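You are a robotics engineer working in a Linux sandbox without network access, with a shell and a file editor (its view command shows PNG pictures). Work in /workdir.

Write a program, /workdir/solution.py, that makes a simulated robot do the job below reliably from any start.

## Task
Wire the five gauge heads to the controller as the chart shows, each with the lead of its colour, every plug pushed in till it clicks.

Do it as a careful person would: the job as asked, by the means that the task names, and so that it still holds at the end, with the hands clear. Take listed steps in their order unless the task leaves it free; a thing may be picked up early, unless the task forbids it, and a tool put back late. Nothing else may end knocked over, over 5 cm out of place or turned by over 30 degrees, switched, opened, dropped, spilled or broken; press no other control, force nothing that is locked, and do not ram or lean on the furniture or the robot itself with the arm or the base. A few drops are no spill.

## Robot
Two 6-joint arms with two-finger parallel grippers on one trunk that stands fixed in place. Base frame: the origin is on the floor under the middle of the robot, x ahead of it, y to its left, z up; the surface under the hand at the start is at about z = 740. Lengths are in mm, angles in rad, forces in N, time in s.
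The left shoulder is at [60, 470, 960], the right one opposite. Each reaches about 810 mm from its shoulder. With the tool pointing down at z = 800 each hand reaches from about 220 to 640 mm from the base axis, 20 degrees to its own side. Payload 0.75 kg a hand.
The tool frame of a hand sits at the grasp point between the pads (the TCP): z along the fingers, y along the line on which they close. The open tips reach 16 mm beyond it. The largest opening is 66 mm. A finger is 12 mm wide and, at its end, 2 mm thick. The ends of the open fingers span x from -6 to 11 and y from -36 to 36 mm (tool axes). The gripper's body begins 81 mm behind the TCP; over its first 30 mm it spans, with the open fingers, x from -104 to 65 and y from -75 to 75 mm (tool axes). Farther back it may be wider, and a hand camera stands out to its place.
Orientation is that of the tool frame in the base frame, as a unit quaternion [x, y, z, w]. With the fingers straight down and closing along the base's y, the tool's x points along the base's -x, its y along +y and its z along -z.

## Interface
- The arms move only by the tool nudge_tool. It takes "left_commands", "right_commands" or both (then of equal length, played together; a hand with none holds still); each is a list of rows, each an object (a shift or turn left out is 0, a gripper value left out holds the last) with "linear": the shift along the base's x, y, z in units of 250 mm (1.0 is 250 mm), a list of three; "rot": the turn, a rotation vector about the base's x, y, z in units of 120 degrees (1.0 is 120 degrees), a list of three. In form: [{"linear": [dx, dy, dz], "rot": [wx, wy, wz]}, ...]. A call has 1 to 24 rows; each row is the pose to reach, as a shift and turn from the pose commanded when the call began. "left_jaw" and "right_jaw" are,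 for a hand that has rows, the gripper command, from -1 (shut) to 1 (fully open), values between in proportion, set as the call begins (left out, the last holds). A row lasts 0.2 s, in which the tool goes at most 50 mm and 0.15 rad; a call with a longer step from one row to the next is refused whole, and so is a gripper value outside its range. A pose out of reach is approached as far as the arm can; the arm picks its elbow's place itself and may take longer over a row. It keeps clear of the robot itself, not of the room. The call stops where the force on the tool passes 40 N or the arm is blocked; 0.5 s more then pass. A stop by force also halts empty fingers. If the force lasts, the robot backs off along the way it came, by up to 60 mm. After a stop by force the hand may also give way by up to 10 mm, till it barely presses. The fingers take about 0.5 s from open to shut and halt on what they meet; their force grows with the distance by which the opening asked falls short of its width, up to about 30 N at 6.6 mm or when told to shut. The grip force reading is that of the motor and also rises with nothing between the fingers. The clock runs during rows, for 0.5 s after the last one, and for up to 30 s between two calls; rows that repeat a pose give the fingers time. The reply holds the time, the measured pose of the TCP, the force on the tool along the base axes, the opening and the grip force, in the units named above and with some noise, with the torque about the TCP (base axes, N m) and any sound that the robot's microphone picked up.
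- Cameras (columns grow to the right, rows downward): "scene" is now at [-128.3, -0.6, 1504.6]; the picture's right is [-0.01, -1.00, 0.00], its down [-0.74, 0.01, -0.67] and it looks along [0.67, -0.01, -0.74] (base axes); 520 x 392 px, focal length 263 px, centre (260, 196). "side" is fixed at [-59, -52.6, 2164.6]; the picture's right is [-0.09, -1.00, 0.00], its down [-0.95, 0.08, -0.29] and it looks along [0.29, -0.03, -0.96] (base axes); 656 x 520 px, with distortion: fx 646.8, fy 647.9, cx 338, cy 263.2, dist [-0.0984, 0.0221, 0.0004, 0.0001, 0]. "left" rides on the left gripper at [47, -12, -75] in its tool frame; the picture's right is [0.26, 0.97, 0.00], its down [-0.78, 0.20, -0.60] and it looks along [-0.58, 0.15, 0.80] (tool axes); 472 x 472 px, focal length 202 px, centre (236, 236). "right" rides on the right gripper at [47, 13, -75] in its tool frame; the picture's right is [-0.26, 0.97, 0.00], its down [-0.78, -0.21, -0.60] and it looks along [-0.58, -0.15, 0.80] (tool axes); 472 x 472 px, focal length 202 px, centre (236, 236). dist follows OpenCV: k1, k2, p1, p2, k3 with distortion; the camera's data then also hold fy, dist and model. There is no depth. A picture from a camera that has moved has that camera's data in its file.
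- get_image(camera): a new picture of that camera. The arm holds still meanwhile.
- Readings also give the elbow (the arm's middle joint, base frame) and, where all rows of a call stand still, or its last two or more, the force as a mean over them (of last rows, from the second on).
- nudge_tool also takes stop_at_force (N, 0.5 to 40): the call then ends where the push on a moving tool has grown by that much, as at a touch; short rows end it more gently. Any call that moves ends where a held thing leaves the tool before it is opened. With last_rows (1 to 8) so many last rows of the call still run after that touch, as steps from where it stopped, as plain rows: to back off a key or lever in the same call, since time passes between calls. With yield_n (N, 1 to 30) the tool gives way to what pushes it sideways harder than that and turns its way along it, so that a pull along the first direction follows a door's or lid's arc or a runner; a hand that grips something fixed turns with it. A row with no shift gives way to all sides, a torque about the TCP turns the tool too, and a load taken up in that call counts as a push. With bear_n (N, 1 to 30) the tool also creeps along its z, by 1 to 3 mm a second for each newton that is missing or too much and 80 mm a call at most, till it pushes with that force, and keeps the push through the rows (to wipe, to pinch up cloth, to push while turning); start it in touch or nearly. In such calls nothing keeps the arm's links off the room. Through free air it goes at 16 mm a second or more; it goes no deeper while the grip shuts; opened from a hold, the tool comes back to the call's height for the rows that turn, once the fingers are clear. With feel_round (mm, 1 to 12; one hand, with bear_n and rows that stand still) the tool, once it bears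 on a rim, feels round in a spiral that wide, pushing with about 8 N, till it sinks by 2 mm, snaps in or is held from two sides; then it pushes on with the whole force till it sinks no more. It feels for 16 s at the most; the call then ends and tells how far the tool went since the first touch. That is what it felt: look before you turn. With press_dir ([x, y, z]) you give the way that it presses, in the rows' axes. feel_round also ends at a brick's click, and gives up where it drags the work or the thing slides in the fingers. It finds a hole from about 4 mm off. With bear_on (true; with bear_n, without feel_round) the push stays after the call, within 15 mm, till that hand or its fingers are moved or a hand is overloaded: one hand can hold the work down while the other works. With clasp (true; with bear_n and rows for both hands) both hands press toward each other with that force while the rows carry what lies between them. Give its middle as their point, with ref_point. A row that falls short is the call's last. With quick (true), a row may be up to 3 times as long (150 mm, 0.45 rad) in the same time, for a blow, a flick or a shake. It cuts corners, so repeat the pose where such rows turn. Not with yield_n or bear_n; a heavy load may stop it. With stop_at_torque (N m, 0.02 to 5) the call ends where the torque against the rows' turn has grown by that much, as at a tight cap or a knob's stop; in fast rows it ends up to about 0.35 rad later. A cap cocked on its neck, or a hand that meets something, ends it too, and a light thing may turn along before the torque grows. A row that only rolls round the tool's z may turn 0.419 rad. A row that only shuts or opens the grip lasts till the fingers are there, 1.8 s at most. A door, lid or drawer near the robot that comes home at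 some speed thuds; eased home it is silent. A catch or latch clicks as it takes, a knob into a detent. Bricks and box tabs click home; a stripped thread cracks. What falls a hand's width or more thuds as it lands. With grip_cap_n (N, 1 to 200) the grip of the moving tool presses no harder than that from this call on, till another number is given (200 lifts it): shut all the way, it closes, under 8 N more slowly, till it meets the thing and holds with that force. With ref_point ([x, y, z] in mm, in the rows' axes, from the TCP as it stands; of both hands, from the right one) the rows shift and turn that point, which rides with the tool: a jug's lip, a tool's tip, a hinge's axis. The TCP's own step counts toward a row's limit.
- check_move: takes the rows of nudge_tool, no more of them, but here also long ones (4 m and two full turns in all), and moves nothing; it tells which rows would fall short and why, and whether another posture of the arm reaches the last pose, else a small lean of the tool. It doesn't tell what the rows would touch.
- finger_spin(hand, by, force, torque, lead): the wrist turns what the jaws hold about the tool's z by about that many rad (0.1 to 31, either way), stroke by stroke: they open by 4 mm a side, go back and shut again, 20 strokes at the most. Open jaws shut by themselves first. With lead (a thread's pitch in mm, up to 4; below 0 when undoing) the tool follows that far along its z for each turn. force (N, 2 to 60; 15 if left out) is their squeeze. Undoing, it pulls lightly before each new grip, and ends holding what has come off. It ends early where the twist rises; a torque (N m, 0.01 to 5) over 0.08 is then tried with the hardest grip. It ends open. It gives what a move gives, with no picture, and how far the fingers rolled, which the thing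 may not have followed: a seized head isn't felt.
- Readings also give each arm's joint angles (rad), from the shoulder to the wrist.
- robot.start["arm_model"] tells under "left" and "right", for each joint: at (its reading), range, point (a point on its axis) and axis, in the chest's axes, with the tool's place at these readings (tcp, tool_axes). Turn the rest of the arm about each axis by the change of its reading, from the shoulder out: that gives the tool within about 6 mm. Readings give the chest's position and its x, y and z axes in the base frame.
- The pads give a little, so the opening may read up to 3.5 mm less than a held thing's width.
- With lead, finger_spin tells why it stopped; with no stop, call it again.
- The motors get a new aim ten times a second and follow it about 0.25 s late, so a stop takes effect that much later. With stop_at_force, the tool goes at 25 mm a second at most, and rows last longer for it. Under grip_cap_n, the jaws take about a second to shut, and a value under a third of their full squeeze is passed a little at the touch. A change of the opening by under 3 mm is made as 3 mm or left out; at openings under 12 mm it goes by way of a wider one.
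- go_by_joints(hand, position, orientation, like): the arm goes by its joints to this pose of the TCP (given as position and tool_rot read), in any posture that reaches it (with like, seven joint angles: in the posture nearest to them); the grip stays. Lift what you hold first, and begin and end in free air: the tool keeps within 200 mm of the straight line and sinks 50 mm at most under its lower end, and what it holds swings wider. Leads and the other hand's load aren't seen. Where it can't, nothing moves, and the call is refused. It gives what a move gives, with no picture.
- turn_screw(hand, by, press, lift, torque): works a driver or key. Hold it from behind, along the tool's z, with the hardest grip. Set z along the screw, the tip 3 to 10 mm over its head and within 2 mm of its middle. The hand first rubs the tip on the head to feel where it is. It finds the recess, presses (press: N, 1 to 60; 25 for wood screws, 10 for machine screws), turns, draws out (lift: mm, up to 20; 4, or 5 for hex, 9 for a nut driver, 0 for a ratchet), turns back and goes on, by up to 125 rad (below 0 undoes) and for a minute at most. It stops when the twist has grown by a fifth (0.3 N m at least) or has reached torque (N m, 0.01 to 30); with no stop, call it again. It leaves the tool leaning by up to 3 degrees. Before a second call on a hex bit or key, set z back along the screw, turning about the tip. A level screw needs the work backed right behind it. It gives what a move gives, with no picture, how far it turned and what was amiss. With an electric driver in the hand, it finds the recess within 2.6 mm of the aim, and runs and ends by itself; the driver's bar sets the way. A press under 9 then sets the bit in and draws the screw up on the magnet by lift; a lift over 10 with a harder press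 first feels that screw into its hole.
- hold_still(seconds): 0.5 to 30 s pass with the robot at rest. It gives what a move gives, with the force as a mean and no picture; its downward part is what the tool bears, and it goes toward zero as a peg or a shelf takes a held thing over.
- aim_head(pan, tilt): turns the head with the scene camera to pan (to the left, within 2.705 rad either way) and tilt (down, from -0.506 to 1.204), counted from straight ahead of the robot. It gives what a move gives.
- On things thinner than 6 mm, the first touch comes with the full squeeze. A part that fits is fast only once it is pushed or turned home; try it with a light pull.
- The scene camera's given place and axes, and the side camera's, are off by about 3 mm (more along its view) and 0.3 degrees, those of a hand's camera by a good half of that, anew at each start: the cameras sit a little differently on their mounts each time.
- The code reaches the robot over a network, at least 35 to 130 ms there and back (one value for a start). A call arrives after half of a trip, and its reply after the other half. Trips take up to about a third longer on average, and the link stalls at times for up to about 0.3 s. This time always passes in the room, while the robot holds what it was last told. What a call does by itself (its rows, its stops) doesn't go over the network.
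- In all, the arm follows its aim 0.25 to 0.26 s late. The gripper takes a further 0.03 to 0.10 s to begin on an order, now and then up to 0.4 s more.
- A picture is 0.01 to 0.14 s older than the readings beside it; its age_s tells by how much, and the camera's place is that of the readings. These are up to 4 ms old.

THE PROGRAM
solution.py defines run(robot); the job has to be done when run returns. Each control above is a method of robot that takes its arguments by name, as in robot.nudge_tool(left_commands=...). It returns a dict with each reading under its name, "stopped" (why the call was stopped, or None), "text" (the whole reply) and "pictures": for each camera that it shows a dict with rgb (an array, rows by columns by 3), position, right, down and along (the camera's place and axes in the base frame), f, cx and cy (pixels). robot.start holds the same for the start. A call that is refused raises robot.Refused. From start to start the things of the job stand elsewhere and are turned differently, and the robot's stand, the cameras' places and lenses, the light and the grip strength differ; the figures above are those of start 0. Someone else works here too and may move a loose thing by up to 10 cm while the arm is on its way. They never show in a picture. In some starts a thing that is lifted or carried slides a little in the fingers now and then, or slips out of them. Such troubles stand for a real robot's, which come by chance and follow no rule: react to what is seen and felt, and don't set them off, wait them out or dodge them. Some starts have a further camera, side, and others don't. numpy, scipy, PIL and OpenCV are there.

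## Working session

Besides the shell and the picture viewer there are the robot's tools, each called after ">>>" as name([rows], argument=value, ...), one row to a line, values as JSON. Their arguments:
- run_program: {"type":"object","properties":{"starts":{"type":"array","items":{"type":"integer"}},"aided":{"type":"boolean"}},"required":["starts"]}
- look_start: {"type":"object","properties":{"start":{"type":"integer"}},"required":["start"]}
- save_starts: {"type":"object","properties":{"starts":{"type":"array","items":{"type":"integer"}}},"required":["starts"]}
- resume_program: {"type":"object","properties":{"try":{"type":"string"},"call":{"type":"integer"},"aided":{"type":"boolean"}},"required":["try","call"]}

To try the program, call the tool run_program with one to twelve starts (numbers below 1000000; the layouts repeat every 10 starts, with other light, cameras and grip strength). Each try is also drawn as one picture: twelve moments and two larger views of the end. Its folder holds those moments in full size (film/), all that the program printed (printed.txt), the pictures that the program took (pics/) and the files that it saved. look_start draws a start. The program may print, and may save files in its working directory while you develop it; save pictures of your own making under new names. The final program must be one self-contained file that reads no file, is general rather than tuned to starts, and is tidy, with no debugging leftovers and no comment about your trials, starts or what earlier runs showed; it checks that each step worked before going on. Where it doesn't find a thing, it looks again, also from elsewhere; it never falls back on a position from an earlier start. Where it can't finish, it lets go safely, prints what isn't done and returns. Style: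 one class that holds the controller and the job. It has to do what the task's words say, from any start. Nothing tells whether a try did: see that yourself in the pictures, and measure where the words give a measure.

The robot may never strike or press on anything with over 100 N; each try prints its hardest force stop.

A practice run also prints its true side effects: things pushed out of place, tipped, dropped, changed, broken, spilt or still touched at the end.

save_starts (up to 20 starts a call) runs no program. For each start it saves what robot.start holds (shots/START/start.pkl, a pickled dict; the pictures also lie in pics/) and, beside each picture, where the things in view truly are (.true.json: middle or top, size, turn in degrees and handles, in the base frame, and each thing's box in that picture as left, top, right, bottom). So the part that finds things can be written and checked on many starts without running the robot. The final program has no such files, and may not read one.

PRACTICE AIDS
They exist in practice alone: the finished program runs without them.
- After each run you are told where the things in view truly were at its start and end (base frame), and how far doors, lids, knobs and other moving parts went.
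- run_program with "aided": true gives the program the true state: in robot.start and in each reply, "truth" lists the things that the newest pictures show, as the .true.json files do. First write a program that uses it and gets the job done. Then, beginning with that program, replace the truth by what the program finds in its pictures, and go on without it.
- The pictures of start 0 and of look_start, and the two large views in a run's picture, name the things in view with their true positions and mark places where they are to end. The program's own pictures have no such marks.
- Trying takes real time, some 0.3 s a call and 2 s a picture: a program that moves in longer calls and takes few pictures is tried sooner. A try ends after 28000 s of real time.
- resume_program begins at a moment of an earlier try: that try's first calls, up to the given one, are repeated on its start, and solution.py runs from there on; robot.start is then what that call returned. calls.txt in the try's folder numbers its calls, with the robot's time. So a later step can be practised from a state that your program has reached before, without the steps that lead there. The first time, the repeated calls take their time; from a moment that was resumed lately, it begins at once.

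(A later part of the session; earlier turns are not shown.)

```bash
cd /workdir; cat src/20_see.py
```

```text
    # -------------------------------------------------------------- the cameras

    @staticmethod
    def camera_pose(picture):
        axes = np.array([picture['right'], picture['down'], picture['along']]).T
        return frame(picture['position'], Rotation.from_matrix(axes).as_matrix())

    def look(self, camera):
        """A new picture with the true pose of its camera and the mask of what no finger hides."""
        if camera in HANDS:
            self.wait()
        picture = self.robot.get_image(camera=camera)['pictures'][camera]
        return self.view_of(camera, picture)

    def view_of(self, camera, picture):
        view = SimpleNamespace(camera=camera, rgb=np.ascontiguousarray(picture['rgb']), f=picture['f'],
                               centre=np.array([picture['cx'], picture['cy']]) - 0.5,
                               pose=self.camera_pose(picture))
        view.free = np.ones(view.rgb.shape[:2], np.uint8)
        if camera in HANDS:
            arm = self.arms[camera]
            read = view.pose @ inverse(arm.mount)
            read[:3, 3] = self.reply[camera + '_position']
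            view.joints = self.solve_joints(camera, read, arm.joints)[0]
            view.tool = self.true_forward(camera, view.joints)[0]
            view.pose = view.tool @ self.mount(camera)
            view.fingers = {side: self.finger_mask(view, side * (arm.width / 2 + 0.3)) for side in (1, -1)}
            view.free -= cv2.dilate(view.fingers[1] | view.fingers[-1], np.ones((5, 5)))
        return view

    def finger_mask(self, view, pad):
        mask = np.zeros(view.rgb.shape[:2], np.uint8)
        rings = [[(x, pad + np.sign(pad) * y, ring[0]) for x in ring[1:3] for y in ring[3:]] for ring in FINGER]
        for lower, upper in zip(rings, rings[1:]):
            corners = project(view, lower + upper, self.mount(view.camera))
            cv2.fillConvexPoly(mask, cv2.convexHull(np.clip(corners, -5000, 5000).round().astype(np.int32)), 1)
        return mask

    # ------------------------------------------------------------------ the rig

    @staticmethod
    def search(view, marks, places, height):
        """Starting from the best of these places (x, y, yaw), where marks (x, y, z, shade) match a picture."""
        x, y, z, shade = np.array(marks).T
        light = np.sqrt(view.rgb.min(2).astype(np.float32))
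        for size in (3, 1, 0):
            scores = []
            for part in np.array_split(places, len(places) // 5000 + 1):
                cos, sin = np.cos(part[:, 2:]), np.sin(part[:, 2:])
                pixels = project(view, np.stack([part[:, :1] + cos * x - sin * y, part[:, 1:2] + sin * x + cos * y,
                                                 height + z + 0 * cos], -1))
                free = sample(view.free, pixels)
                seen, wanted = (free * (values - (values * free).sum(1, keepdims=True) / (free.sum(1, keepdims=True) + 1e-6))
                                for values in (sample(light, pixels), shade))
                scores.append((seen * wanted).sum(1) / (np.linalg.norm(seen, axis=1) + 1e-6) / np.linalg.norm(shade - shade.mean()))
            scores = np.concatenate(scores)
            best = places[scores.argmax()]
            places = best + size * grid(*[np.arange(-4, 5)] * 3) * [1, 1, 0.004]
        return best if scores.max() > 0.5 else None

    def find_rig(self, view):
        """The rig's place (x, y, yaw) from the head's picture, by its five white gauge heads."""
        marks = [(x, y, 40, .1) for x in (10, 40, 70) for y in range(-100, 101, 20)]
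        for y in GAUGES.values():
            marks += [(x, y + d, 30, 1) for x in (5, 15, 30, 45, 54) for d in (-17, 17)]
            marks += [(x, y + d, 30, 1) for x in (5, 54) for d in (-8, 0, 8)]
            marks += [(0, y + d, z, .8) for z in (-15, 0, 15) for d in (-17, 17)]
            marks += [(x, y + d, z, 0) for x, z in ((0, -35), (0, -48), (-25, -55)) for d in (-17, -8, 0, 8, 17)]
            marks += [(72, y + d, 30, 0) for d in (-17, 17)]
            marks += [(x, y + d, 30, 0) for x in (5, 17, 30, 42, 54) for d in (-35, 35)]
        places = grid(np.arange(420, 660, 12.), np.arange(-300, 300, 10.), np.radians(np.arange(-16, 17, 4.)))
        return self.search(view, marks, places, TABLE + SOCKET_HEIGHT)

    @staticmethod
    def front_picture(ink):
        height, width = ink.shape
        fine = np.full((4 * height, 4 * width), 0.12, np.float32)
        boxes = [(0, -6, 114, 46, .2)] + [(y, 3, 22.6, 27.3, .8) for y in GAUGES.values()]
        boxes += [(y, 0, *box) for y in SOCKETS.values() for box in ((7.4, 5.4, .58), (6.4, 4.4, .03))]
        for y, z, wide, high, shade in boxes:
            edges = np.array([FRONT_TOP - z - high, FRONT_TOP - z + high, FRONT_LEFT - y - wide, FRONT_LEFT - y + wide])
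            top, bottom, left, right = np.round((edges * FRONT_SCALE + .5) * 4).astype(int)
            fine[top:bottom, left:right] = shade
        on_gauge = np.abs(FRONT_LEFT - np.arange(width) / FRONT_SCALE) > 130
        plain = cv2.resize(fine, (width, height), interpolation=cv2.INTER_AREA)
        return np.where(ink > 0, np.where(on_gauge, .08, .7), plain).astype(np.float32)

    def match_front(self, view, pose, reach):
        """For each patch in view, its likeness at all shifts up to reach; pose is in the rig's frame."""
        lens = np.array([[view.f, 0, view.centre[0]], [0, view.f, view.centre[1]], [0, 0, 1]])
        plane = np.array([[0, 0, 0], [-1 / FRONT_SCALE, 0, FRONT_LEFT], [0, -1 / FRONT_SCALE, FRONT_TOP]])
        plane[:, 2] -= pose[:3, 3]
        warp, size = lens @ pose[:3, :3].T @ plane, self.front.shape[::-1]
        grey = cv2.cvtColor(view.rgb, cv2.COLOR_RGB2GRAY).astype(np.float32)
        margin = int(reach * FRONT_SCALE)
        flat = np.pad(cv2.warpPerspective(grey, warp, size, flags=cv2.INTER_CUBIC | cv2.WARP_INVERSE_MAP),
                      margin, 'edge')
        free = cv2.warpPerspective(view.free, warp, size, flags=cv2.INTER_NEAREST | cv2.WARP_INVERSE_MAP)
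        matches = []
        for y, z, wide, high in PATCHES:
            point = np.array([0, y, z])
            edges = np.array([FRONT_TOP - z - high, FRONT_TOP - z + high, FRONT_LEFT - y - wide, FRONT_LEFT - y + wide])
            top, bottom, left, right = np.round(edges * FRONT_SCALE).astype(int) + [0, 1, 0, 1]
            pixels = project(view, point + np.array([[0, 0, 0], [0, 1, 0], [0, 0, 1]]), pose)
            detail = np.linalg.norm(pixels[1:] - pixels[0], axis=1)
            if ((point - pose[:3, 3]) @ pose[:3, 2] < 30 or detail.min() < 0.45
                    or free[top:bottom, left:right].mean() < (0.97 if reach < 5 else 0.3)):
                continue
            blur = 0.75 * FRONT_SCALE / detail
            patch = cv2.GaussianBlur(self.front[top - 9:bottom + 9, left - 9:right + 9], (0, 0), blur[0], None, blur[1])
            around = flat[top:bottom + 2 * margin, left:right + 2 * margin]
            matches.append((point, cv2.matchTemplate(around, patch[9:-9, 9:-9], cv2.TM_CCOEFF_NORMED)))
        return matches

    def front_points(self, view, pose, reach):
        points, pixels, scores = [], [], []
        for point, match in self.match_front(view, pose, reach):
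            middle = len(match) // 2
            row, column = np.unravel_index(match.argmax(), match.shape)
            if match[row, column] > 0.62 and 0 < min(row, column) and max(row, column) < 2 * middle:
                shift = [0, column + peak(*match[row, column - 1:column + 2]) - middle,
                         row + peak(*match[row - 1:row + 2, column]) - middle]
                points.append(point)
                pixels.append(project(view, point - np.array(shift) / FRONT_SCALE, pose))
                scores.append(match[row, column])
        return np.array(points), np.array(pixels), np.array(scores)

    def fit_front(self, view, reach, doubt):
        """The camera's pose in the rig's frame, from the front's lettering and sockets."""
        expected = inverse(self.rig) @ view.pose
        starts, stages = [expected], [(4.5, 1.), (3, .4), (1.7, .25)]
        if reach > 5:
            matches = self.match_front(view, expected, reach)
            if not matches:
                return None
            slack = int(reach / 5 * FRONT_SCALE) * 2 + 1
            votes = sum(cv2.dilate(np.maximum(match, 0) ** 3, np.ones((slack, slack))) for _, match in matches)
            votes, starts = cv2.GaussianBlur(votes, (0, 0), slack / 3), []
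            for _ in range(4):
                row, column = np.unravel_index(votes.argmax(), votes.shape)
                starts.append(moved(expected, np.r_[0, column - len(votes) // 2, row - len(votes) // 2] / FRONT_SCALE))
                cv2.circle(votes, (int(column), int(row)), int(7 * FRONT_SCALE), 0, -1)
            stages.insert(0, (min(reach, 8), 2.))
        best, prior = None, np.linalg.inv(doubt)
        for pose in starts:
            for search, noise in stages:
                points, pixels, scores = self.front_points(view, pose, search)
                if len(points) < 2:
                    break
                for _ in range(6):
                    misses = project(view, points, pose) - pixels
                    weight = 1 / noise / np.sqrt(1 + (misses ** 2).sum(1) / (2 * noise) ** 2)
                    rates = -(pixel_rates(view, points, pose, pose[:3, 3]) * weight[:, None, None]).reshape(-1, 6)
                    rest = (misses * weight[:, None]).ravel()
                    pose = moved(pose, -np.linalg.solve(rates.T @ rates + prior,
                                                        rates.T @ rest + prior @ gap(expected, pose)))
            else:
                good = np.linalg.norm(misses, axis=1) < 0.9
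                score = (scores[good] - 0.5).sum()
                if best is None or score > best.score:
                    best = SimpleNamespace(pose=pose, score=score, count=good.sum(), rates=rates, rest=rest,
                                           points=points[good], pixels=pixels[good])
        return best

    def camera_in_rig(self, hand, joints):
        """Where the model puts a hand's camera in the rig's frame, and how that changes with the errors."""
        tool, rates, load = self.true_forward(hand, joints)
        camera = tool @ self.mount(hand)
        rates[:3] += np.cross(rates[3:].T, camera[:3, 3] - tool[:3, 3]).T
        change = np.zeros((6, len(self.errors)))
        change[:3, :3] = -np.eye(3)
        change[:, 3] = np.r_[np.cross(camera[:3, 3] - self.rig[:3, 3], [0, 0, 1]), 0, 0, -1]
        change[:, 4:8] = rates[:, 1:5] * load
        change[:, self.arms[hand].errors] = np.hstack([rates, np.kron(np.eye(2), tool[:3, :3]), np.eye(6)[:, :3]])
        return inverse(self.rig) @ camera, np.kron(np.eye(2), self.rig[:3, :3].T) @ change

    def calibrate(self):
        """Fit the rig's place and the errors of the arms' readings to all sightings of the rig."""
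        for _ in range(4):
            self.rig = frame(self.errors[:3], turn('z', np.degrees(self.errors[3])))
            normal = np.diag(1 / np.maximum(self.spread, 1e-3) ** 2)
            pull = normal @ (self.errors - self.errors_prior)
            for seen in self.sightings:
                pose, change = self.camera_in_rig(seen.hand, seen.joints)
                rest, rates = seen.rest + seen.rates @ gap(seen.pose, pose), seen.rates @ change
                seen.misfit = np.linalg.norm(rest)
                weight = 1 / (1 + (seen.misfit / 6) ** 2) if seen.settled else 1
                normal, pull = normal + weight * rates.T @ rates, pull + weight * rates.T @ rest
            self.errors = self.errors - np.linalg.solve(normal, pull)
        self.rig = frame(self.errors[:3], turn('z', np.degrees(self.errors[3])))
        self.doubt = np.linalg.inv(normal)
        for seen in self.sightings:
            seen.settled = True

    def sight_rig(self, view, least=4):
        """Find the rig in a hand's picture and learn from it. Gives the rig's pose as that picture shows it."""
        hand = view.camera
        change = self.camera_in_rig(hand, view.joints)[1]
        scatter = np.diag([.35] * 3 + [.0015] * 3) ** 2
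        doubt = change @ self.doubt @ change.T + 4 * scatter
        blur = np.sqrt(np.trace(doubt[:3, :3]) + 130 ** 2 * np.trace(doubt[3:, 3:]))
        fit = self.fit_front(view, min(2 * blur, 30), doubt)
        if fit is None or fit.count < least:
            return None
        basis, rates = np.linalg.qr(fit.rates)
        whiten = np.linalg.inv(np.linalg.cholesky(np.eye(len(rates)) + rates @ scatter @ rates.T))
        self.sightings.append(SimpleNamespace(hand=hand, joints=view.joints, pose=fit.pose, settled=False,
                                              rates=whiten @ rates, rest=whiten @ basis.T @ fit.rest))
        self.calibrate()
        view.tool = self.true_forward(hand, view.joints)[0]
        view.pose, view.front = view.tool @ self.mount(hand), fit
        return view.pose @ inverse(fit.pose)

    # ---------------------------------------------------------------- the plugs

    @staticmethod
    def plug_model():
        """Points whose convex hulls are a plug's body, its boot, its cable's start and its nose's top."""
        corner = np.array([d for d in grid(*[[0, .4, 1, 2.4]] * 3) if d.max() > 2] + [np.ones(3)])
        corner = BODY - 2.1 + 2.1 * corner / np.linalg.norm(corner, axis=1)[:, None]
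        angles = np.arange(24) * np.pi / 12

        def ring(x, radius):
            return np.c_[np.full(24, x), radius * np.cos(angles), radius * np.sin(angles)]

        return [(corner * grid(*[[-1, 1]] * 3)[:, None]).reshape(-1, 3), np.r_[ring(-15, 5.05), ring(-27, 2.85)],
                np.r_[ring(-27, 4), ring(-41, 7)], grid([BODY[0], TIP], [-5.95, 5.95], [3.95])]

    @staticmethod
    def likeness(rgb, colour):
        """How much each pixel looks like a lead of this colour, from 0 to 1."""
        smooth = cv2.GaussianBlur(rgb.astype(np.float32), (0, 0), 0.6)
        red, green, blue = smooth.transpose(2, 0, 1)
        light = smooth.max(2) + 14
        if colour == 'white':
            strength = smooth.min(2)
            ground = cv2.morphologyEx(cv2.morphologyEx(strength, cv2.MORPH_CLOSE, np.ones((11, 11))), cv2.MORPH_OPEN, np.ones((45, 45)))
            strength = strength - ground
            like = (strength / (265 - ground) - 0.22) / 0.2 - 12 * np.maximum(np.ptp(smooth, axis=2) / light - 0.2, 0)
        else:
            strength, least, full = {
                'red': (red - np.maximum(green, blue) - 1.2 * np.maximum(green - blue, 0), .08, .3),
                'green': (green - np.maximum(red, blue), .04, .18),
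                'blue': (blue - np.maximum(red, green), .07, .2),
                'yellow': (np.minimum(red, green) - blue - 0.8 * np.maximum(red - green, 0), .1, .26)}[colour]
            like = (strength / light - least) / (full - least)
        share = strength / np.maximum(cv2.dilate(strength, np.ones((5, 5))), 6)
        return np.clip(like, 0, 1) * np.clip((share - 0.2) / 0.4, 0, 1)

    def outline(self, view, plug):
        """Points of a plug's outline in a picture: in its own frame, their pixels, normals and part."""
        hulls = []
        for part in self.plug_parts:
            pixels = project(view, apply(plug, part))
            order = cv2.convexHull(pixels.astype(np.float32), returnPoints=False)[:, 0]
            hulls.append((part[order], pixels[order]))
        found = []
        for index in (0, 1, 3):
            points, pixels = hulls[index]
            edges = np.roll(pixels, -1, 0) - pixels
            lengths = np.linalg.norm(edges, axis=1) + 1e-9
            ends = np.r_[0, np.cumsum(lengths)]
            along = np.linspace(0, ends[-1], int(np.clip(ends[-1] / 1.5, 8, 120)) + 2)[1:-1]
            edge = np.searchsorted(ends, along) - 1
            share = ((along - ends[edge]) / lengths[edge])[:, None]
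            points = points[edge] + (np.roll(points, -1, 0) - points)[edge] * share
            normals = edges[edge][:, ::-1] * [1, -1] / lengths[edge, None]
            spots = pixels[edge] + edges[edge] * share
            normals *= np.sign(((spots - pixels.mean(0)) * normals).sum(1))[:, None]
            keep = np.ones(len(spots), bool)
            for other, (_, hull) in enumerate(hulls):
                if other != index and (index, other) != (0, 3):
                    hull = hull.astype(np.float32)
                    keep &= [cv2.pointPolygonTest(hull, spot, True) < -1.2 for spot in spots.tolist()]
            found.append((points[keep], spots[keep], normals[keep], np.full(keep.sum(), index)))
        return [np.concatenate(column) for column in zip(*found)]

    @staticmethod
    def find_edges(image, spots, normals, reach):
        """Along each normal, the offset and strength of the best edge: a fall, or any change of colour."""
        offsets = np.arange(-reach - 2, reach + 2.01, 0.25)
        profiles = sample(image, spots[:, None] + normals[:, None] * offsets[:, None])
        slope = 4 * gaussian_filter1d(profiles, 2.4, axis=1, order=1)
        slope = -slope if slope.ndim == 2 else np.linalg.norm(slope, axis=2)
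        merit = slope * np.exp(-0.5 * (offsets / reach / 1.2) ** 2)
        merit[:, :8] = merit[:, -8:] = -1
        merit[:, 1:-1][(slope[:, 1:-1] < slope[:, :-2]) | (slope[:, 1:-1] < slope[:, 2:])] = -1
        rows, best = np.arange(len(spots)), np.clip(merit.argmax(1), 1, len(offsets) - 2)
        fine = peak(slope[rows, best - 1], slope[rows, best], slope[rows, best + 1])
        return offsets[best] + 0.25 * fine, np.where(merit[rows, best] > 0, slope[rows, best], 0)

    def fit_plug(self, view, like, expected, spread, free, start=None, reaches=(8, 5, 3, 2)):
        """Fit a plug's outline to a picture; spread is how far it may be from the expected pose, in its axes."""
        axes = np.kron(np.eye(2), expected[:3, :3])
        prior = axes @ np.diag(1 / np.square(spread)) @ axes.T
        plug, colours = expected if start is None else start, view.rgb.astype(np.float32)
        for reach in (*reaches, 1.2, 1.2):
            points, spots, normals, parts = self.outline(view, plug)
            if len(spots) < 8:
                return None
            visible = sample(free.astype(np.float32), spots[None])[0] > 0.99
            if reach > 1.5:
                offsets, strength = self.find_edges(like, spots, normals, reach)
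                use, noise = visible & (strength > 0.08) & (parts < 3), reach / 5
            else:
                offsets, strength = self.find_edges(colours, spots, normals, reach)
                use, noise = visible & (strength > 9), 0.25
            if use.sum() < 8:
                return None
            points, targets, normals = points[use], (spots + normals * offsets[:, None])[use], normals[use]
            for _ in range(3):
                placed = apply(plug, points)
                misses = ((project(view, placed) - targets) * normals).sum(1)
                rates = (pixel_rates(view, placed, view.pose, plug[:3, 3]) * normals[..., None]).sum(1)
                weight = 1 / (1 + (misses / noise / 1.5) ** 2) / noise ** 2 / 3
                normal = rates.T @ (rates * weight[:, None]) + prior
                plug = moved(plug, -np.linalg.solve(normal, rates.T @ (weight * misses) + prior @ gap(expected, plug)))
        agree = (np.abs(misses) < 0.6) & (parts[use] < 3)
        return SimpleNamespace(pose=plug, quality=agree.sum() / max(1, (visible & (parts < 3)).sum()),
                               shown=visible[parts < 3].mean(), doubt=np.linalg.inv(normal), edges=targets)
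```

```bash
cd /workdir; cat src/22_chart.py src/25_table.py; cat dev.py; cat build.py
```

```text
    # ---------------------------------------------------------------- the chart

    def find_chart(self, view):
        """The chart's place (x, y, yaw), by its dark boxes and bars on white paper."""
        marks = [(y, z, 1) for y in range(-200, 181, 20) for z in (84, 112, -92)]
        for row in CHART_ROWS:
            marks += [(y, row + z, 1) for y in (188, 176, -202, -214) for z in (-9, 9)]
            marks += [(y, row + z, .8) for y in (162, 120) for z in (-8, 8)]
            marks += [(y, row + z, .25) for y in (106, 85, 64, -64, -85, -106) for z in (-7, 7)]
            marks += [(y, row + z, 0) for y in (-118, -165, -190) for z in (-9, 0, 9)]
            marks += [(y, row + 17, .8) for y in range(-100, 101, 40)]
        marks = [(*turn('y', CHART_LEAN) @ [0, y, z], shade) for y, z, shade in marks]
        places = grid(np.arange(600, 860, 8.), np.arange(-300, 300, 8.), np.radians(np.arange(-20, 21, 4.)))
        return self.search(view, marks, places, CHART_HEIGHT)

    def glyph(self, y, half, height):
        """The character that the rig's front has about y, above its socket, scaled to a height in mm."""
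        left, right = (int((FRONT_LEFT - y + d) * FRONT_SCALE) for d in (-half, half))
        ink = self.ink[:int((FRONT_TOP - 6) * FRONT_SCALE), left:right]
        column, row, wide, high = cv2.boundingRect(ink)
        ink = np.pad(ink[row:row + high, column:column + wide], high // 8).astype(np.float32)
        return cv2.GaussianBlur(cv2.resize(ink, None, None, height / high, height / high, cv2.INTER_AREA), (0, 0), 1.2)

    def chart_evidence(self, view, place):
        """How well each row of the chart matches each colour, gauge and channel: 3 x 5 x 5, 0 where hidden."""
        chart = frame([*place[:2], CHART_HEIGHT], turn('ZY', np.degrees(place[2]), CHART_LEAN))
        grey = cv2.cvtColor(view.rgb, cv2.COLOR_RGB2GRAY).astype(np.float32)
        likes = [self.likeness(view.rgb, colour) for colour in COLOURS[:4]]
        letters = [-self.glyph(y, 12, 24.5) for y in GAUGES.values()]
        digits = [self.glyph(y - 12.5, 5.5, 21.5) for y in CHANNELS.values()]
        evidence = np.zeros((3, 5, 5))
        for index, row in enumerate(CHART_ROWS):
            def pixels(y, wide, high):
                points = grid([0], y - np.arange(-wide, wide + 1), row - np.arange(-high, high + 1))
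                return project(view, apply(chart, points)).reshape(2 * wide + 1, -1, 2).transpose(1, 0, 2).copy()

            bar = np.hstack([pixels(y, 20, 6) for y in (80, -80)])
            free = sample(view.free, bar) > 0
            if free.mean() > 0.4:
                shares = [sample(like, bar)[free].mean() for like in likes]
                evidence[0, index] = shares + [1 - max(shares)]
            for column, y, wide, glyphs in ((1, 141, 21, letters), (2, -178, 16, digits)):
                if sample(view.free, pixels(y, wide - 6, 13)).all():
                    cell = sample(grey, pixels(y, wide, 21))
                    evidence[column, index] = [cv2.matchTemplate(cell, glyph, cv2.TM_CCOEFF_NORMED).max() for glyph in glyphs]
        return evidence

    def read_chart(self, place):
        """Each colour's gauge and channel, read with the hands' cameras, or None if the chart can't be read."""
        total, count = np.zeros((3, 5, 5)), np.zeros((3, 5, 5))
        for x, z, tilt, aside in ((320, 930, 0, 0), (370, 950, 15, 9), (370, 950, 15, -9), (430, 900, 10, 0)):
            for hand in sorted(HANDS, key=lambda hand: -SIDE[hand] * place[1]):
                y = SIDE[hand] * max(SIDE[hand] * place[1], 70)
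                yaw = np.degrees(np.arctan2(place[1] - 15 - y, place[0] - x)) + aside
                view = self.look(hand) if self.travel(hand, tool_frame([x, y, z], yaw, tilt), 66) else None
                found = view and self.find_chart(view)
                evidence = np.zeros((3, 5, 5)) if found is None else self.chart_evidence(view, found)
                legible = evidence.max(2, keepdims=True) > 0.7
                if legible[1:].sum() < 3:
                    continue
                place, total, count = found, total + evidence * legible, count + legible
                scores = total / np.maximum(count, 1)
                picks = scores.argmax(2)
                if scores.max(2).min() > 0.7 and (np.sort(picks) == np.arange(5)).all():
                    return {COLOURS[colour]: (list(GAUGES)[gauge], list(CHANNELS)[channel]) for colour, gauge, channel in picks.T}
        return None

    # ---------------------------------------------------------------- the table

    def open_table(self, view):
        """The mask of a picture's pixels that show the table, unhidden by fingers, rig or seated plugs."""
        free = view.free.copy()
        boxes = [apply(self.rig, grid(*box.T)) for box in self.obstacles()[np.arange(len(self.obstacles())) != 3]]
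        for corners in boxes + [grid([LEDGE[0] - 80, LEDGE[0]], [y, y + 200], [TABLE, LEDGE[1]]) for y in range(-700, 700, 200)]:
            if ((corners - view.pose[:3, 3]) @ view.pose[:3, 2]).min() > 10:
                cv2.fillConvexPoly(free, cv2.convexHull(project(view, corners).round().astype(np.int32)), 0)
        return free

    def match_plug(self, view, like, free, centre, reach):
        """How well a plug's shape can match a colour's mask within reach of a point on the table, and at what pose."""
        centre = np.r_[centre[:2], TABLE + BODY[2]]
        span = np.arange(-46 - reach, 47 + reach)
        pixels = project(view, centre + grid(span, span, [0]).reshape(len(span), -1, 3))
        patch, known = sample(like, pixels), sample(free, pixels).astype(np.float32)
        sight = centre - view.pose[:3, 3]
        stub = grid([-27, -42], [-2.3, 2.3], [0])
        matches = []
        for degrees in range(0, 360, 8):
            def drawn(*parts):
                mask = np.zeros((93, 93), np.uint8)
                for part in parts:
                    points = part @ turn('z', degrees).T
                    corners = 16 * (46 + points[:, 1::-1] - np.outer(points[:, 2], sight[1::-1] / sight[2]))
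                    cv2.fillConvexPoly(mask, cv2.convexHull(corners.astype(np.int32)), 1, shift=4)
                return mask

            shape, nose = drawn(*self.plug_parts[:2], stub), drawn(grid([BODY[0], TIP + 1], [-7, 7], [-4, 4]))
            weight = cv2.dilate(shape | nose | drawn(-stub), np.ones((9, 9))) & ~nose
            shape, weight = (shape & ~nose).astype(np.float32), weight.astype(np.float32)
            scores = (cv2.matchTemplate(patch * known, 2 * shape - weight, cv2.TM_CCORR)
                      + 0.4 * cv2.matchTemplate(1 - known, shape, cv2.TM_CCORR)) / shape.sum()
            shift = np.array(np.unravel_index(scores.argmax(), scores.shape)) - reach
            matches.append((scores.max(), frame(centre + [*shift, 0], turn('z', degrees))))
        return max(matches, key=lambda match: match[0])

    def spot_plugs(self, view, colour, like, free, cover):
        """The loose plugs of one colour that a picture shows, doubtful ones too; cover is its map of that colour."""
        thick, found = cv2.blur(cover, (7, 7)), []
        for _ in range(6):
            row, column = np.unravel_index(thick.argmax(), thick.shape)
            if thick[row, column] < 0.5:
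                break
            cv2.circle(thick, (int(column), int(row)), int(26 / CELL), 0, -1)
            score, pose = self.match_plug(view, like, free, [MAP_X[row], MAP_Y[column]], 14)
            fit = self.fit_plug(view, like, pose, [4, 4, .3, .15, .05, .15], free, reaches=(3, 2)) if score > 0.45 else None
            if fit is not None and fit.shown > 0.6 and score + fit.quality / 2 > 0.7 and fit.pose[0, 3] < MAP_X[-1]:
                found.append(SimpleNamespace(colour=colour, score=score + fit.quality / 2, fresh=True, roll=0, pitch=0,
                                             pose=frame([*fit.pose[:2, 3], pose[2, 3]], turn('z', heading(fit.pose)))))
        return found

    def map_table(self, view):
        """Note from a picture where the leads lie and where their loose plugs are."""
        free = self.open_table(view)
        points = grid(MAP_X, MAP_Y, [TABLE + 5]).reshape(len(MAP_X), len(MAP_Y), 3)
        pixels = project(view, points)
        shown = (sample(free, pixels) > 0) & (np.linalg.norm(points - view.pose[:3, 3], axis=2) < 430)
        whole = cv2.erode(shown.astype(np.uint8), np.ones((25, 25)))

        def in_view(pose):
            row, column = np.round((pose[:2, 3] - [MAP_X[0], MAP_Y[0]]) / CELL).astype(int)
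            return 0 <= row < len(MAP_X) and 0 <= column < len(MAP_Y) and whole[row, column]

        self.loose = [plug for plug in self.loose if plug.fresh or not in_view(plug.pose)]
        for colour in COLOURS:
            like = self.likeness(view.rgb, colour)
            cover = sample(like, pixels) * shown
            self.cover[colour][shown] = cover[shown]
            for plug in self.spot_plugs(view, colour, like, free, cover):
                twins = [other for other in self.loose
                         if other.colour == colour and np.linalg.norm(other.pose[:3, 3] - plug.pose[:3, 3]) < 22]
                if not any(other.fresh and other.score > plug.score for other in twins):
                    self.forget(twins)
                    self.loose.append(plug)

    def forget(self, plugs):
        self.loose = [other for other in self.loose if all(other is not plug for plug in plugs)]

    def look_over(self, hand, place):
        if self.travel(hand, self.lookout(hand, place), 66):
            self.map_table(self.look(hand))

    def find_plugs(self, colour, count):
        """Look over the table, first where they last lay, till so many loose plugs of a colour have shown."""
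        def fresh():
            return sorted([plug for plug in self.loose if plug.colour == colour and plug.fresh], key=lambda plug: -plug.score)

        def remoteness(lookout):
            middle = self.lookout(*lookout)[:2, 3] + [-85 if lookout[1][4] < -10 else -20, 0]
            hints = [np.linalg.norm((plug.pose[:2, 3] - middle) * [2, 1]) + 200 * (plug.score < SURE)
                     for plug in self.loose if plug.colour == colour and not (plug.fresh and plug.score > SURE)]
            return min(hints + [600 + np.linalg.norm(self.tool(lookout[0])[:2, 3] - middle) / 2])

        for places in (LOOKOUTS, SPARE_LOOKOUTS):
            untried = [(hand, place) for hand in HANDS for place in places]
            while untried and sum(plug.score > SURE for plug in fresh()) < count:
                lookout = min(untried, key=remoteness)
                untried.remove(lookout)
                self.look_over(*lookout)
        found = fresh()[:count]
        self.loose = [plug for plug in self.loose if plug.colour != colour] + found
        return found

    def examine(self, view, plug):
        """Correct a loose plug's pose, roll and pitch from a close picture; tell whether it shows there."""
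        def resting(roll):
            return TABLE + 2.1 + np.abs([np.sin(roll), np.cos(roll)]) @ (BODY[1:] - 2.1)

        like, free = self.likeness(view.rgb, plug.colour), self.open_table(view)
        score, flat = self.match_plug(view, like, free, plug.pose[:3, 3], 25)
        sight, fits = flat[:3, 3] - view.pose[:3, 3], []
        for roll in np.radians([0, 30, -30, 60, -60, 90]) if score > 0.4 else ():
            start = moved(flat, sight / sight[2] * (resting(roll) - flat[2, 3])) @ frame(rotation=turn('x', np.degrees(roll)))
            fit = self.fit_plug(view, like, start, [10, 10, 6, .2, .1, .15], free, reaches=(5, 3, 2))
            if fit is not None:
                yaw, pitch, roll = Rotation.from_matrix(fit.pose[:3, :3]).as_euler('ZYX')
                height = fit.pose[2, 3] - resting(roll)
                merit = fit.quality - 0.02 * abs(height - 1) - 0.1 * (abs(roll) > 0.3)
                fits.append((merit, height, np.degrees([yaw, pitch, roll]), fit))
        merit, height, angles, view.fit = max(fits, key=lambda fit: fit[0], default=(0, 0, 0, None))
        if merit + score < 1.05:
            return False
        plug.pose = frame([*view.fit.pose[:2, 3], TABLE + BODY[2] + np.clip(0.8 * height - 1.5, 0, 25)], turn('z', angles[0]))
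        plug.pitch, plug.roll = angles[1], (angles[2] + 90) % 180 - 90
        return True
import pickle, time, traceback
np.set_printoptions(precision=2, suppress=True, linewidth=200)
def show(p):
    return f"{np.round(p[:3,3],1)} {np.round(Rotation.from_matrix(p[:3,:3]).as_euler('ZYX',degrees=True),1)}"
def hshow(held):
    g=inverse(held); return f"tip {np.round(apply(g,[0,0,16.5]),1)} tilt {np.degrees(np.arctan2(g[0,2],-g[2,2])):.1f} yaxis {g[:3,1].round(2)}"
class Dev(Wiring):
    def __init__(s, robot):
        s.f=open('log.txt','w'); s.views=[]; s.calls=[]; s.n=0; s.truth=robot.start.get('truth'); s.t0=time.time(); s.watch=None
        super().__init__(robot)
    def say(s,*a):
        print(f"[{s.n} t{s.reply['clock']:.0f} r{time.time()-s.t0:.0f}]",*a,file=s.f); s.f.flush()
    def call(s,control,**k):
        ok=super().call(control,**k); s.n+=1
        if not ok:
            try: getattr(s.robot,control)(**k)
            except Exception as e: s.say('REFUSED',control,str(e)[:300])
            return ok
        s.calls.append((s.n,control,k,{a:b for a,b in s.reply.items() if a not in('pictures','truth','text')},{h:s.arms[h].joints.copy() for h in HANDS}))
        if s.reply['stopped']: s.say('STOP',s.reply['stopped'][:90],[s.tool(h)[:3,3].round() for h in HANDS])
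        if 'reach' in s.reply['text']: s.say('REACH',[l for l in s.reply['text'].split('\n') if 'reach' in l])
        if s.reply.get('heard') and not(s.watch and s.reply['heard']=='snap'): s.say('HEARD',s.reply['heard'])
        if s.watch:
            h,held,sock=s.watch; e=s.tip_error(h,held,sock); s.trace.append('%.1f'%e[0]+('(%.1f,%.1f)'%tuple(e[1:]) if -5<e[0]<1.5 else '')+('!' if s.reply.get('heard') else '')+('S' if s.reply['stopped'] else ''))
        return ok
    def look(s,cam):
        if cam in HANDS: s.wait()
        r=s.robot.get_image(camera=cam); s.n+=1; s.truth=r.get('truth')
        v=s.view_of(cam,r['pictures'][cam]); v.n=s.n; v.truth=s.truth; v.seated=dict(s.seated); v.rig=s.rig; v.errors=s.errors.copy(); v.width=s.arms[cam].width if cam in HANDS else 0; s.views.append(v); return v
    def sight_rig(s,view,least=4):
        before=inverse(s.rig)@view.pose
        r=super().sight_rig(view,least)
        if r is None: s.say('rig NOT seen',view.camera)
        else:
            g=gap(before,view.front.pose); s.say('rig',view.camera,'n',view.front.count,'jump',g[:3],np.degrees(g[3:]),'misfit %.1f'%s.sightings[-1].misfit,'loc-glob',(r[:3,3]-s.rig[:3,3]))
        return r
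    def learn_arms(s,p):
        r=super().learn_arms(p); e=s.errors; s.say('RIG',r,p,e[:4],'sag',np.degrees(e[4:8]))
        for h in HANDS:
            a=e[s.arms[h].errors]; s.say(h,np.degrees(a[:6]),a[6:9],np.degrees(a[9:12]),a[12:])
        return r
    def chart_evidence(s,v,p):
        e=super().chart_evidence(v,p); s.say('chart view',v.camera,p,e.max(2)[1:].ravel()); return e
    def read_chart(s,p):
        r=super().read_chart(p); s.say('CHART',p,r); return r
    def tplugs(s,col):
        return [(frame(np.array(t['centre'],float),turn('z',t['yaw']+90))@frame([-2.6,0,0]),t) for t in s.truth or [] if t['name']==col+' gauge plug']
    def near(s,col,pos):
        tr=sorted(s.tplugs(col),key=lambda a:np.linalg.norm(a[0][:3,3]-pos))[:1]
        return [(p[:3,3].round(1),t['yaw']+90,t['tilt'],t['foot_top_z']) for p,t in tr]
    def map_table(s,view):
        view.kind='survey'; super().map_table(view)
        s.say('survey',view.camera,view.tool[:3,3].round(),' '.join(f"{p.colour[0]}({p.pose[0,3]:.0f},{p.pose[1,3]:.0f},{heading(p.pose):.0f}|{p.score:.2f})" for p in s.loose if p.fresh))
    def choose_grasp(s,p,name):
        g=super().choose_grasp(p,name)
        s.say('  option',p.colour,name,p.pose[:3,3].round(),'%.0f roll %.0f'%(heading(p.pose),p.roll),None if g is None else f"{g.hand} {'direct' if g.direct else 'move'} tilt {g.tilt} lean {g.lean} along {g.kind[0]} high {g.kind[1]} flip {g.flip} cost {g.cost:.1f} room {s.grasp_room(p.pose,g):.1f}")
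        return g
    def next_plug(s,colour,sockets):
        r=super().next_plug(colour,sockets); s.say('PLAN',colour,r and r[1]); return r
    def examine(s,view,plug):
        view.kind='close'; view.colour=plug.colour; view.expected=plug.pose.copy(); r=super().examine(view,plug); f=view.fit
        s.say('close',r,None if f is None else 'q%.2f '%f.quality+show(f.pose),'truth',s.near(plug.colour,plug.pose[:3,3])); return r
    def fit_held(s,view,colour,held):
        view.kind='held'; view.colour=colour; view.expected=view.tool@held; r=super().fit_held(view,colour,held); f=view.fit
        s.say('held',None if f is None else 'q%.2f '%f.quality+hshow(inverse(view.tool)@f.pose),'w',s.arms[view.camera].width); return r
    def grip(s,h,opening):
        r=super().grip(h,opening); s.say('grip',h,opening,'->',r,'at',s.tool(h)[:3,3].round(1),'F',s.reply[h+'_wrist_force']); return r
    def choose_place(s,*a):
        t=time.process_time(); r=super().choose_place(*a); s.say('PLACE',None if r is None else show(r),'%.1fs'%(time.process_time()-t)); return r
    def run_in(s,h,held,sock,off):
        s.watch=(h,held,sock); s.trace=[]
        r=super().run_in(h,held,sock,off); s.watch=None
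        if r is None: s.say('RUN-IN FAILED',' '.join(s.trace))
        s.trace=s.trace[-2:]; return r
    def press(s,h,held,sock,off,lag):
        s.watch=(h,held,sock); s.trace.append('|')
        r=super().press(h,held,sock,off,lag); s.watch=None
        s.say('CLICKED' if r else 'MISSED',off,' '.join(s.trace)); s.trace=[]; return r
    def inspect(s,colour,name):
        r=super().inspect(colour,name); v=s.views[-1]; v.kind='inspect'; v.colour=colour; v.name=name; f=getattr(v,'fit',None)
        s.say('INSPECT',colour,name,r and round(r,1),f and 'q%.2f'%f.quality,s.near(colour,s.socket(name)[:3,3])); return r
    def wire(s,*a):
        n=s.n; super().wire(*a)
        if s.n>n: s.say('SEATED',len(s.seated),*s.seated); s.look('scene'); s.save()
    def travel(s,h,pose,*a,**k):
        r=super().travel(h,pose,*a,**k)
        if not r: s.say('TRAVEL FAILED',h,show(pose),s.posture(h,pose,.1))
        return r
    def go(s,h,pose,*a,**k):
        r=super().go(h,pose,*a,**k)
        if not r: s.say('GO FAILED',h,show(pose))
        return r
    def save(s):
        V=[SimpleNamespace(**{k:x for k,x in vars(v).items() if k not in('free','fingers','rgb')}) for v in s.views]
        pickle.dump(dict(views=V,calls=s.calls,errors=s.errors,sightings=s.sightings,arms=s.arms,rig=s.rig),open('dump.pkl','wb'))
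def run(robot):
    w=Dev(robot); w.trace=[]
    try: w.run()
    except Exception: w.say(traceback.format_exc()); print('ERR')
    w.say('END',w.seated); print('seated',len(w.seated),'clock',w.reply['clock']); w.save()
import sys,glob,base64,cv2,textwrap
ink=cv2.imread('ink.png',0); b=base64.b64encode(cv2.imencode('.png',(ink>0).astype('uint8')*255,[cv2.IMWRITE_PNG_BILEVEL,1,cv2.IMWRITE_PNG_COMPRESSION,9])[1]).decode()
txt=''.join(open(f).read() for f in sorted(glob.glob('src/*.py')))
txt=txt.replace('@INK@','(\n'+'\n'.join("    '"+l+"'" for l in textwrap.wrap(b,108))+')')
open('core.py','w').write(txt)
extra=''.join('\n\n'+open(f).read() for f in sys.argv[1:])
open('solution.py','w').write(txt+extra)
```

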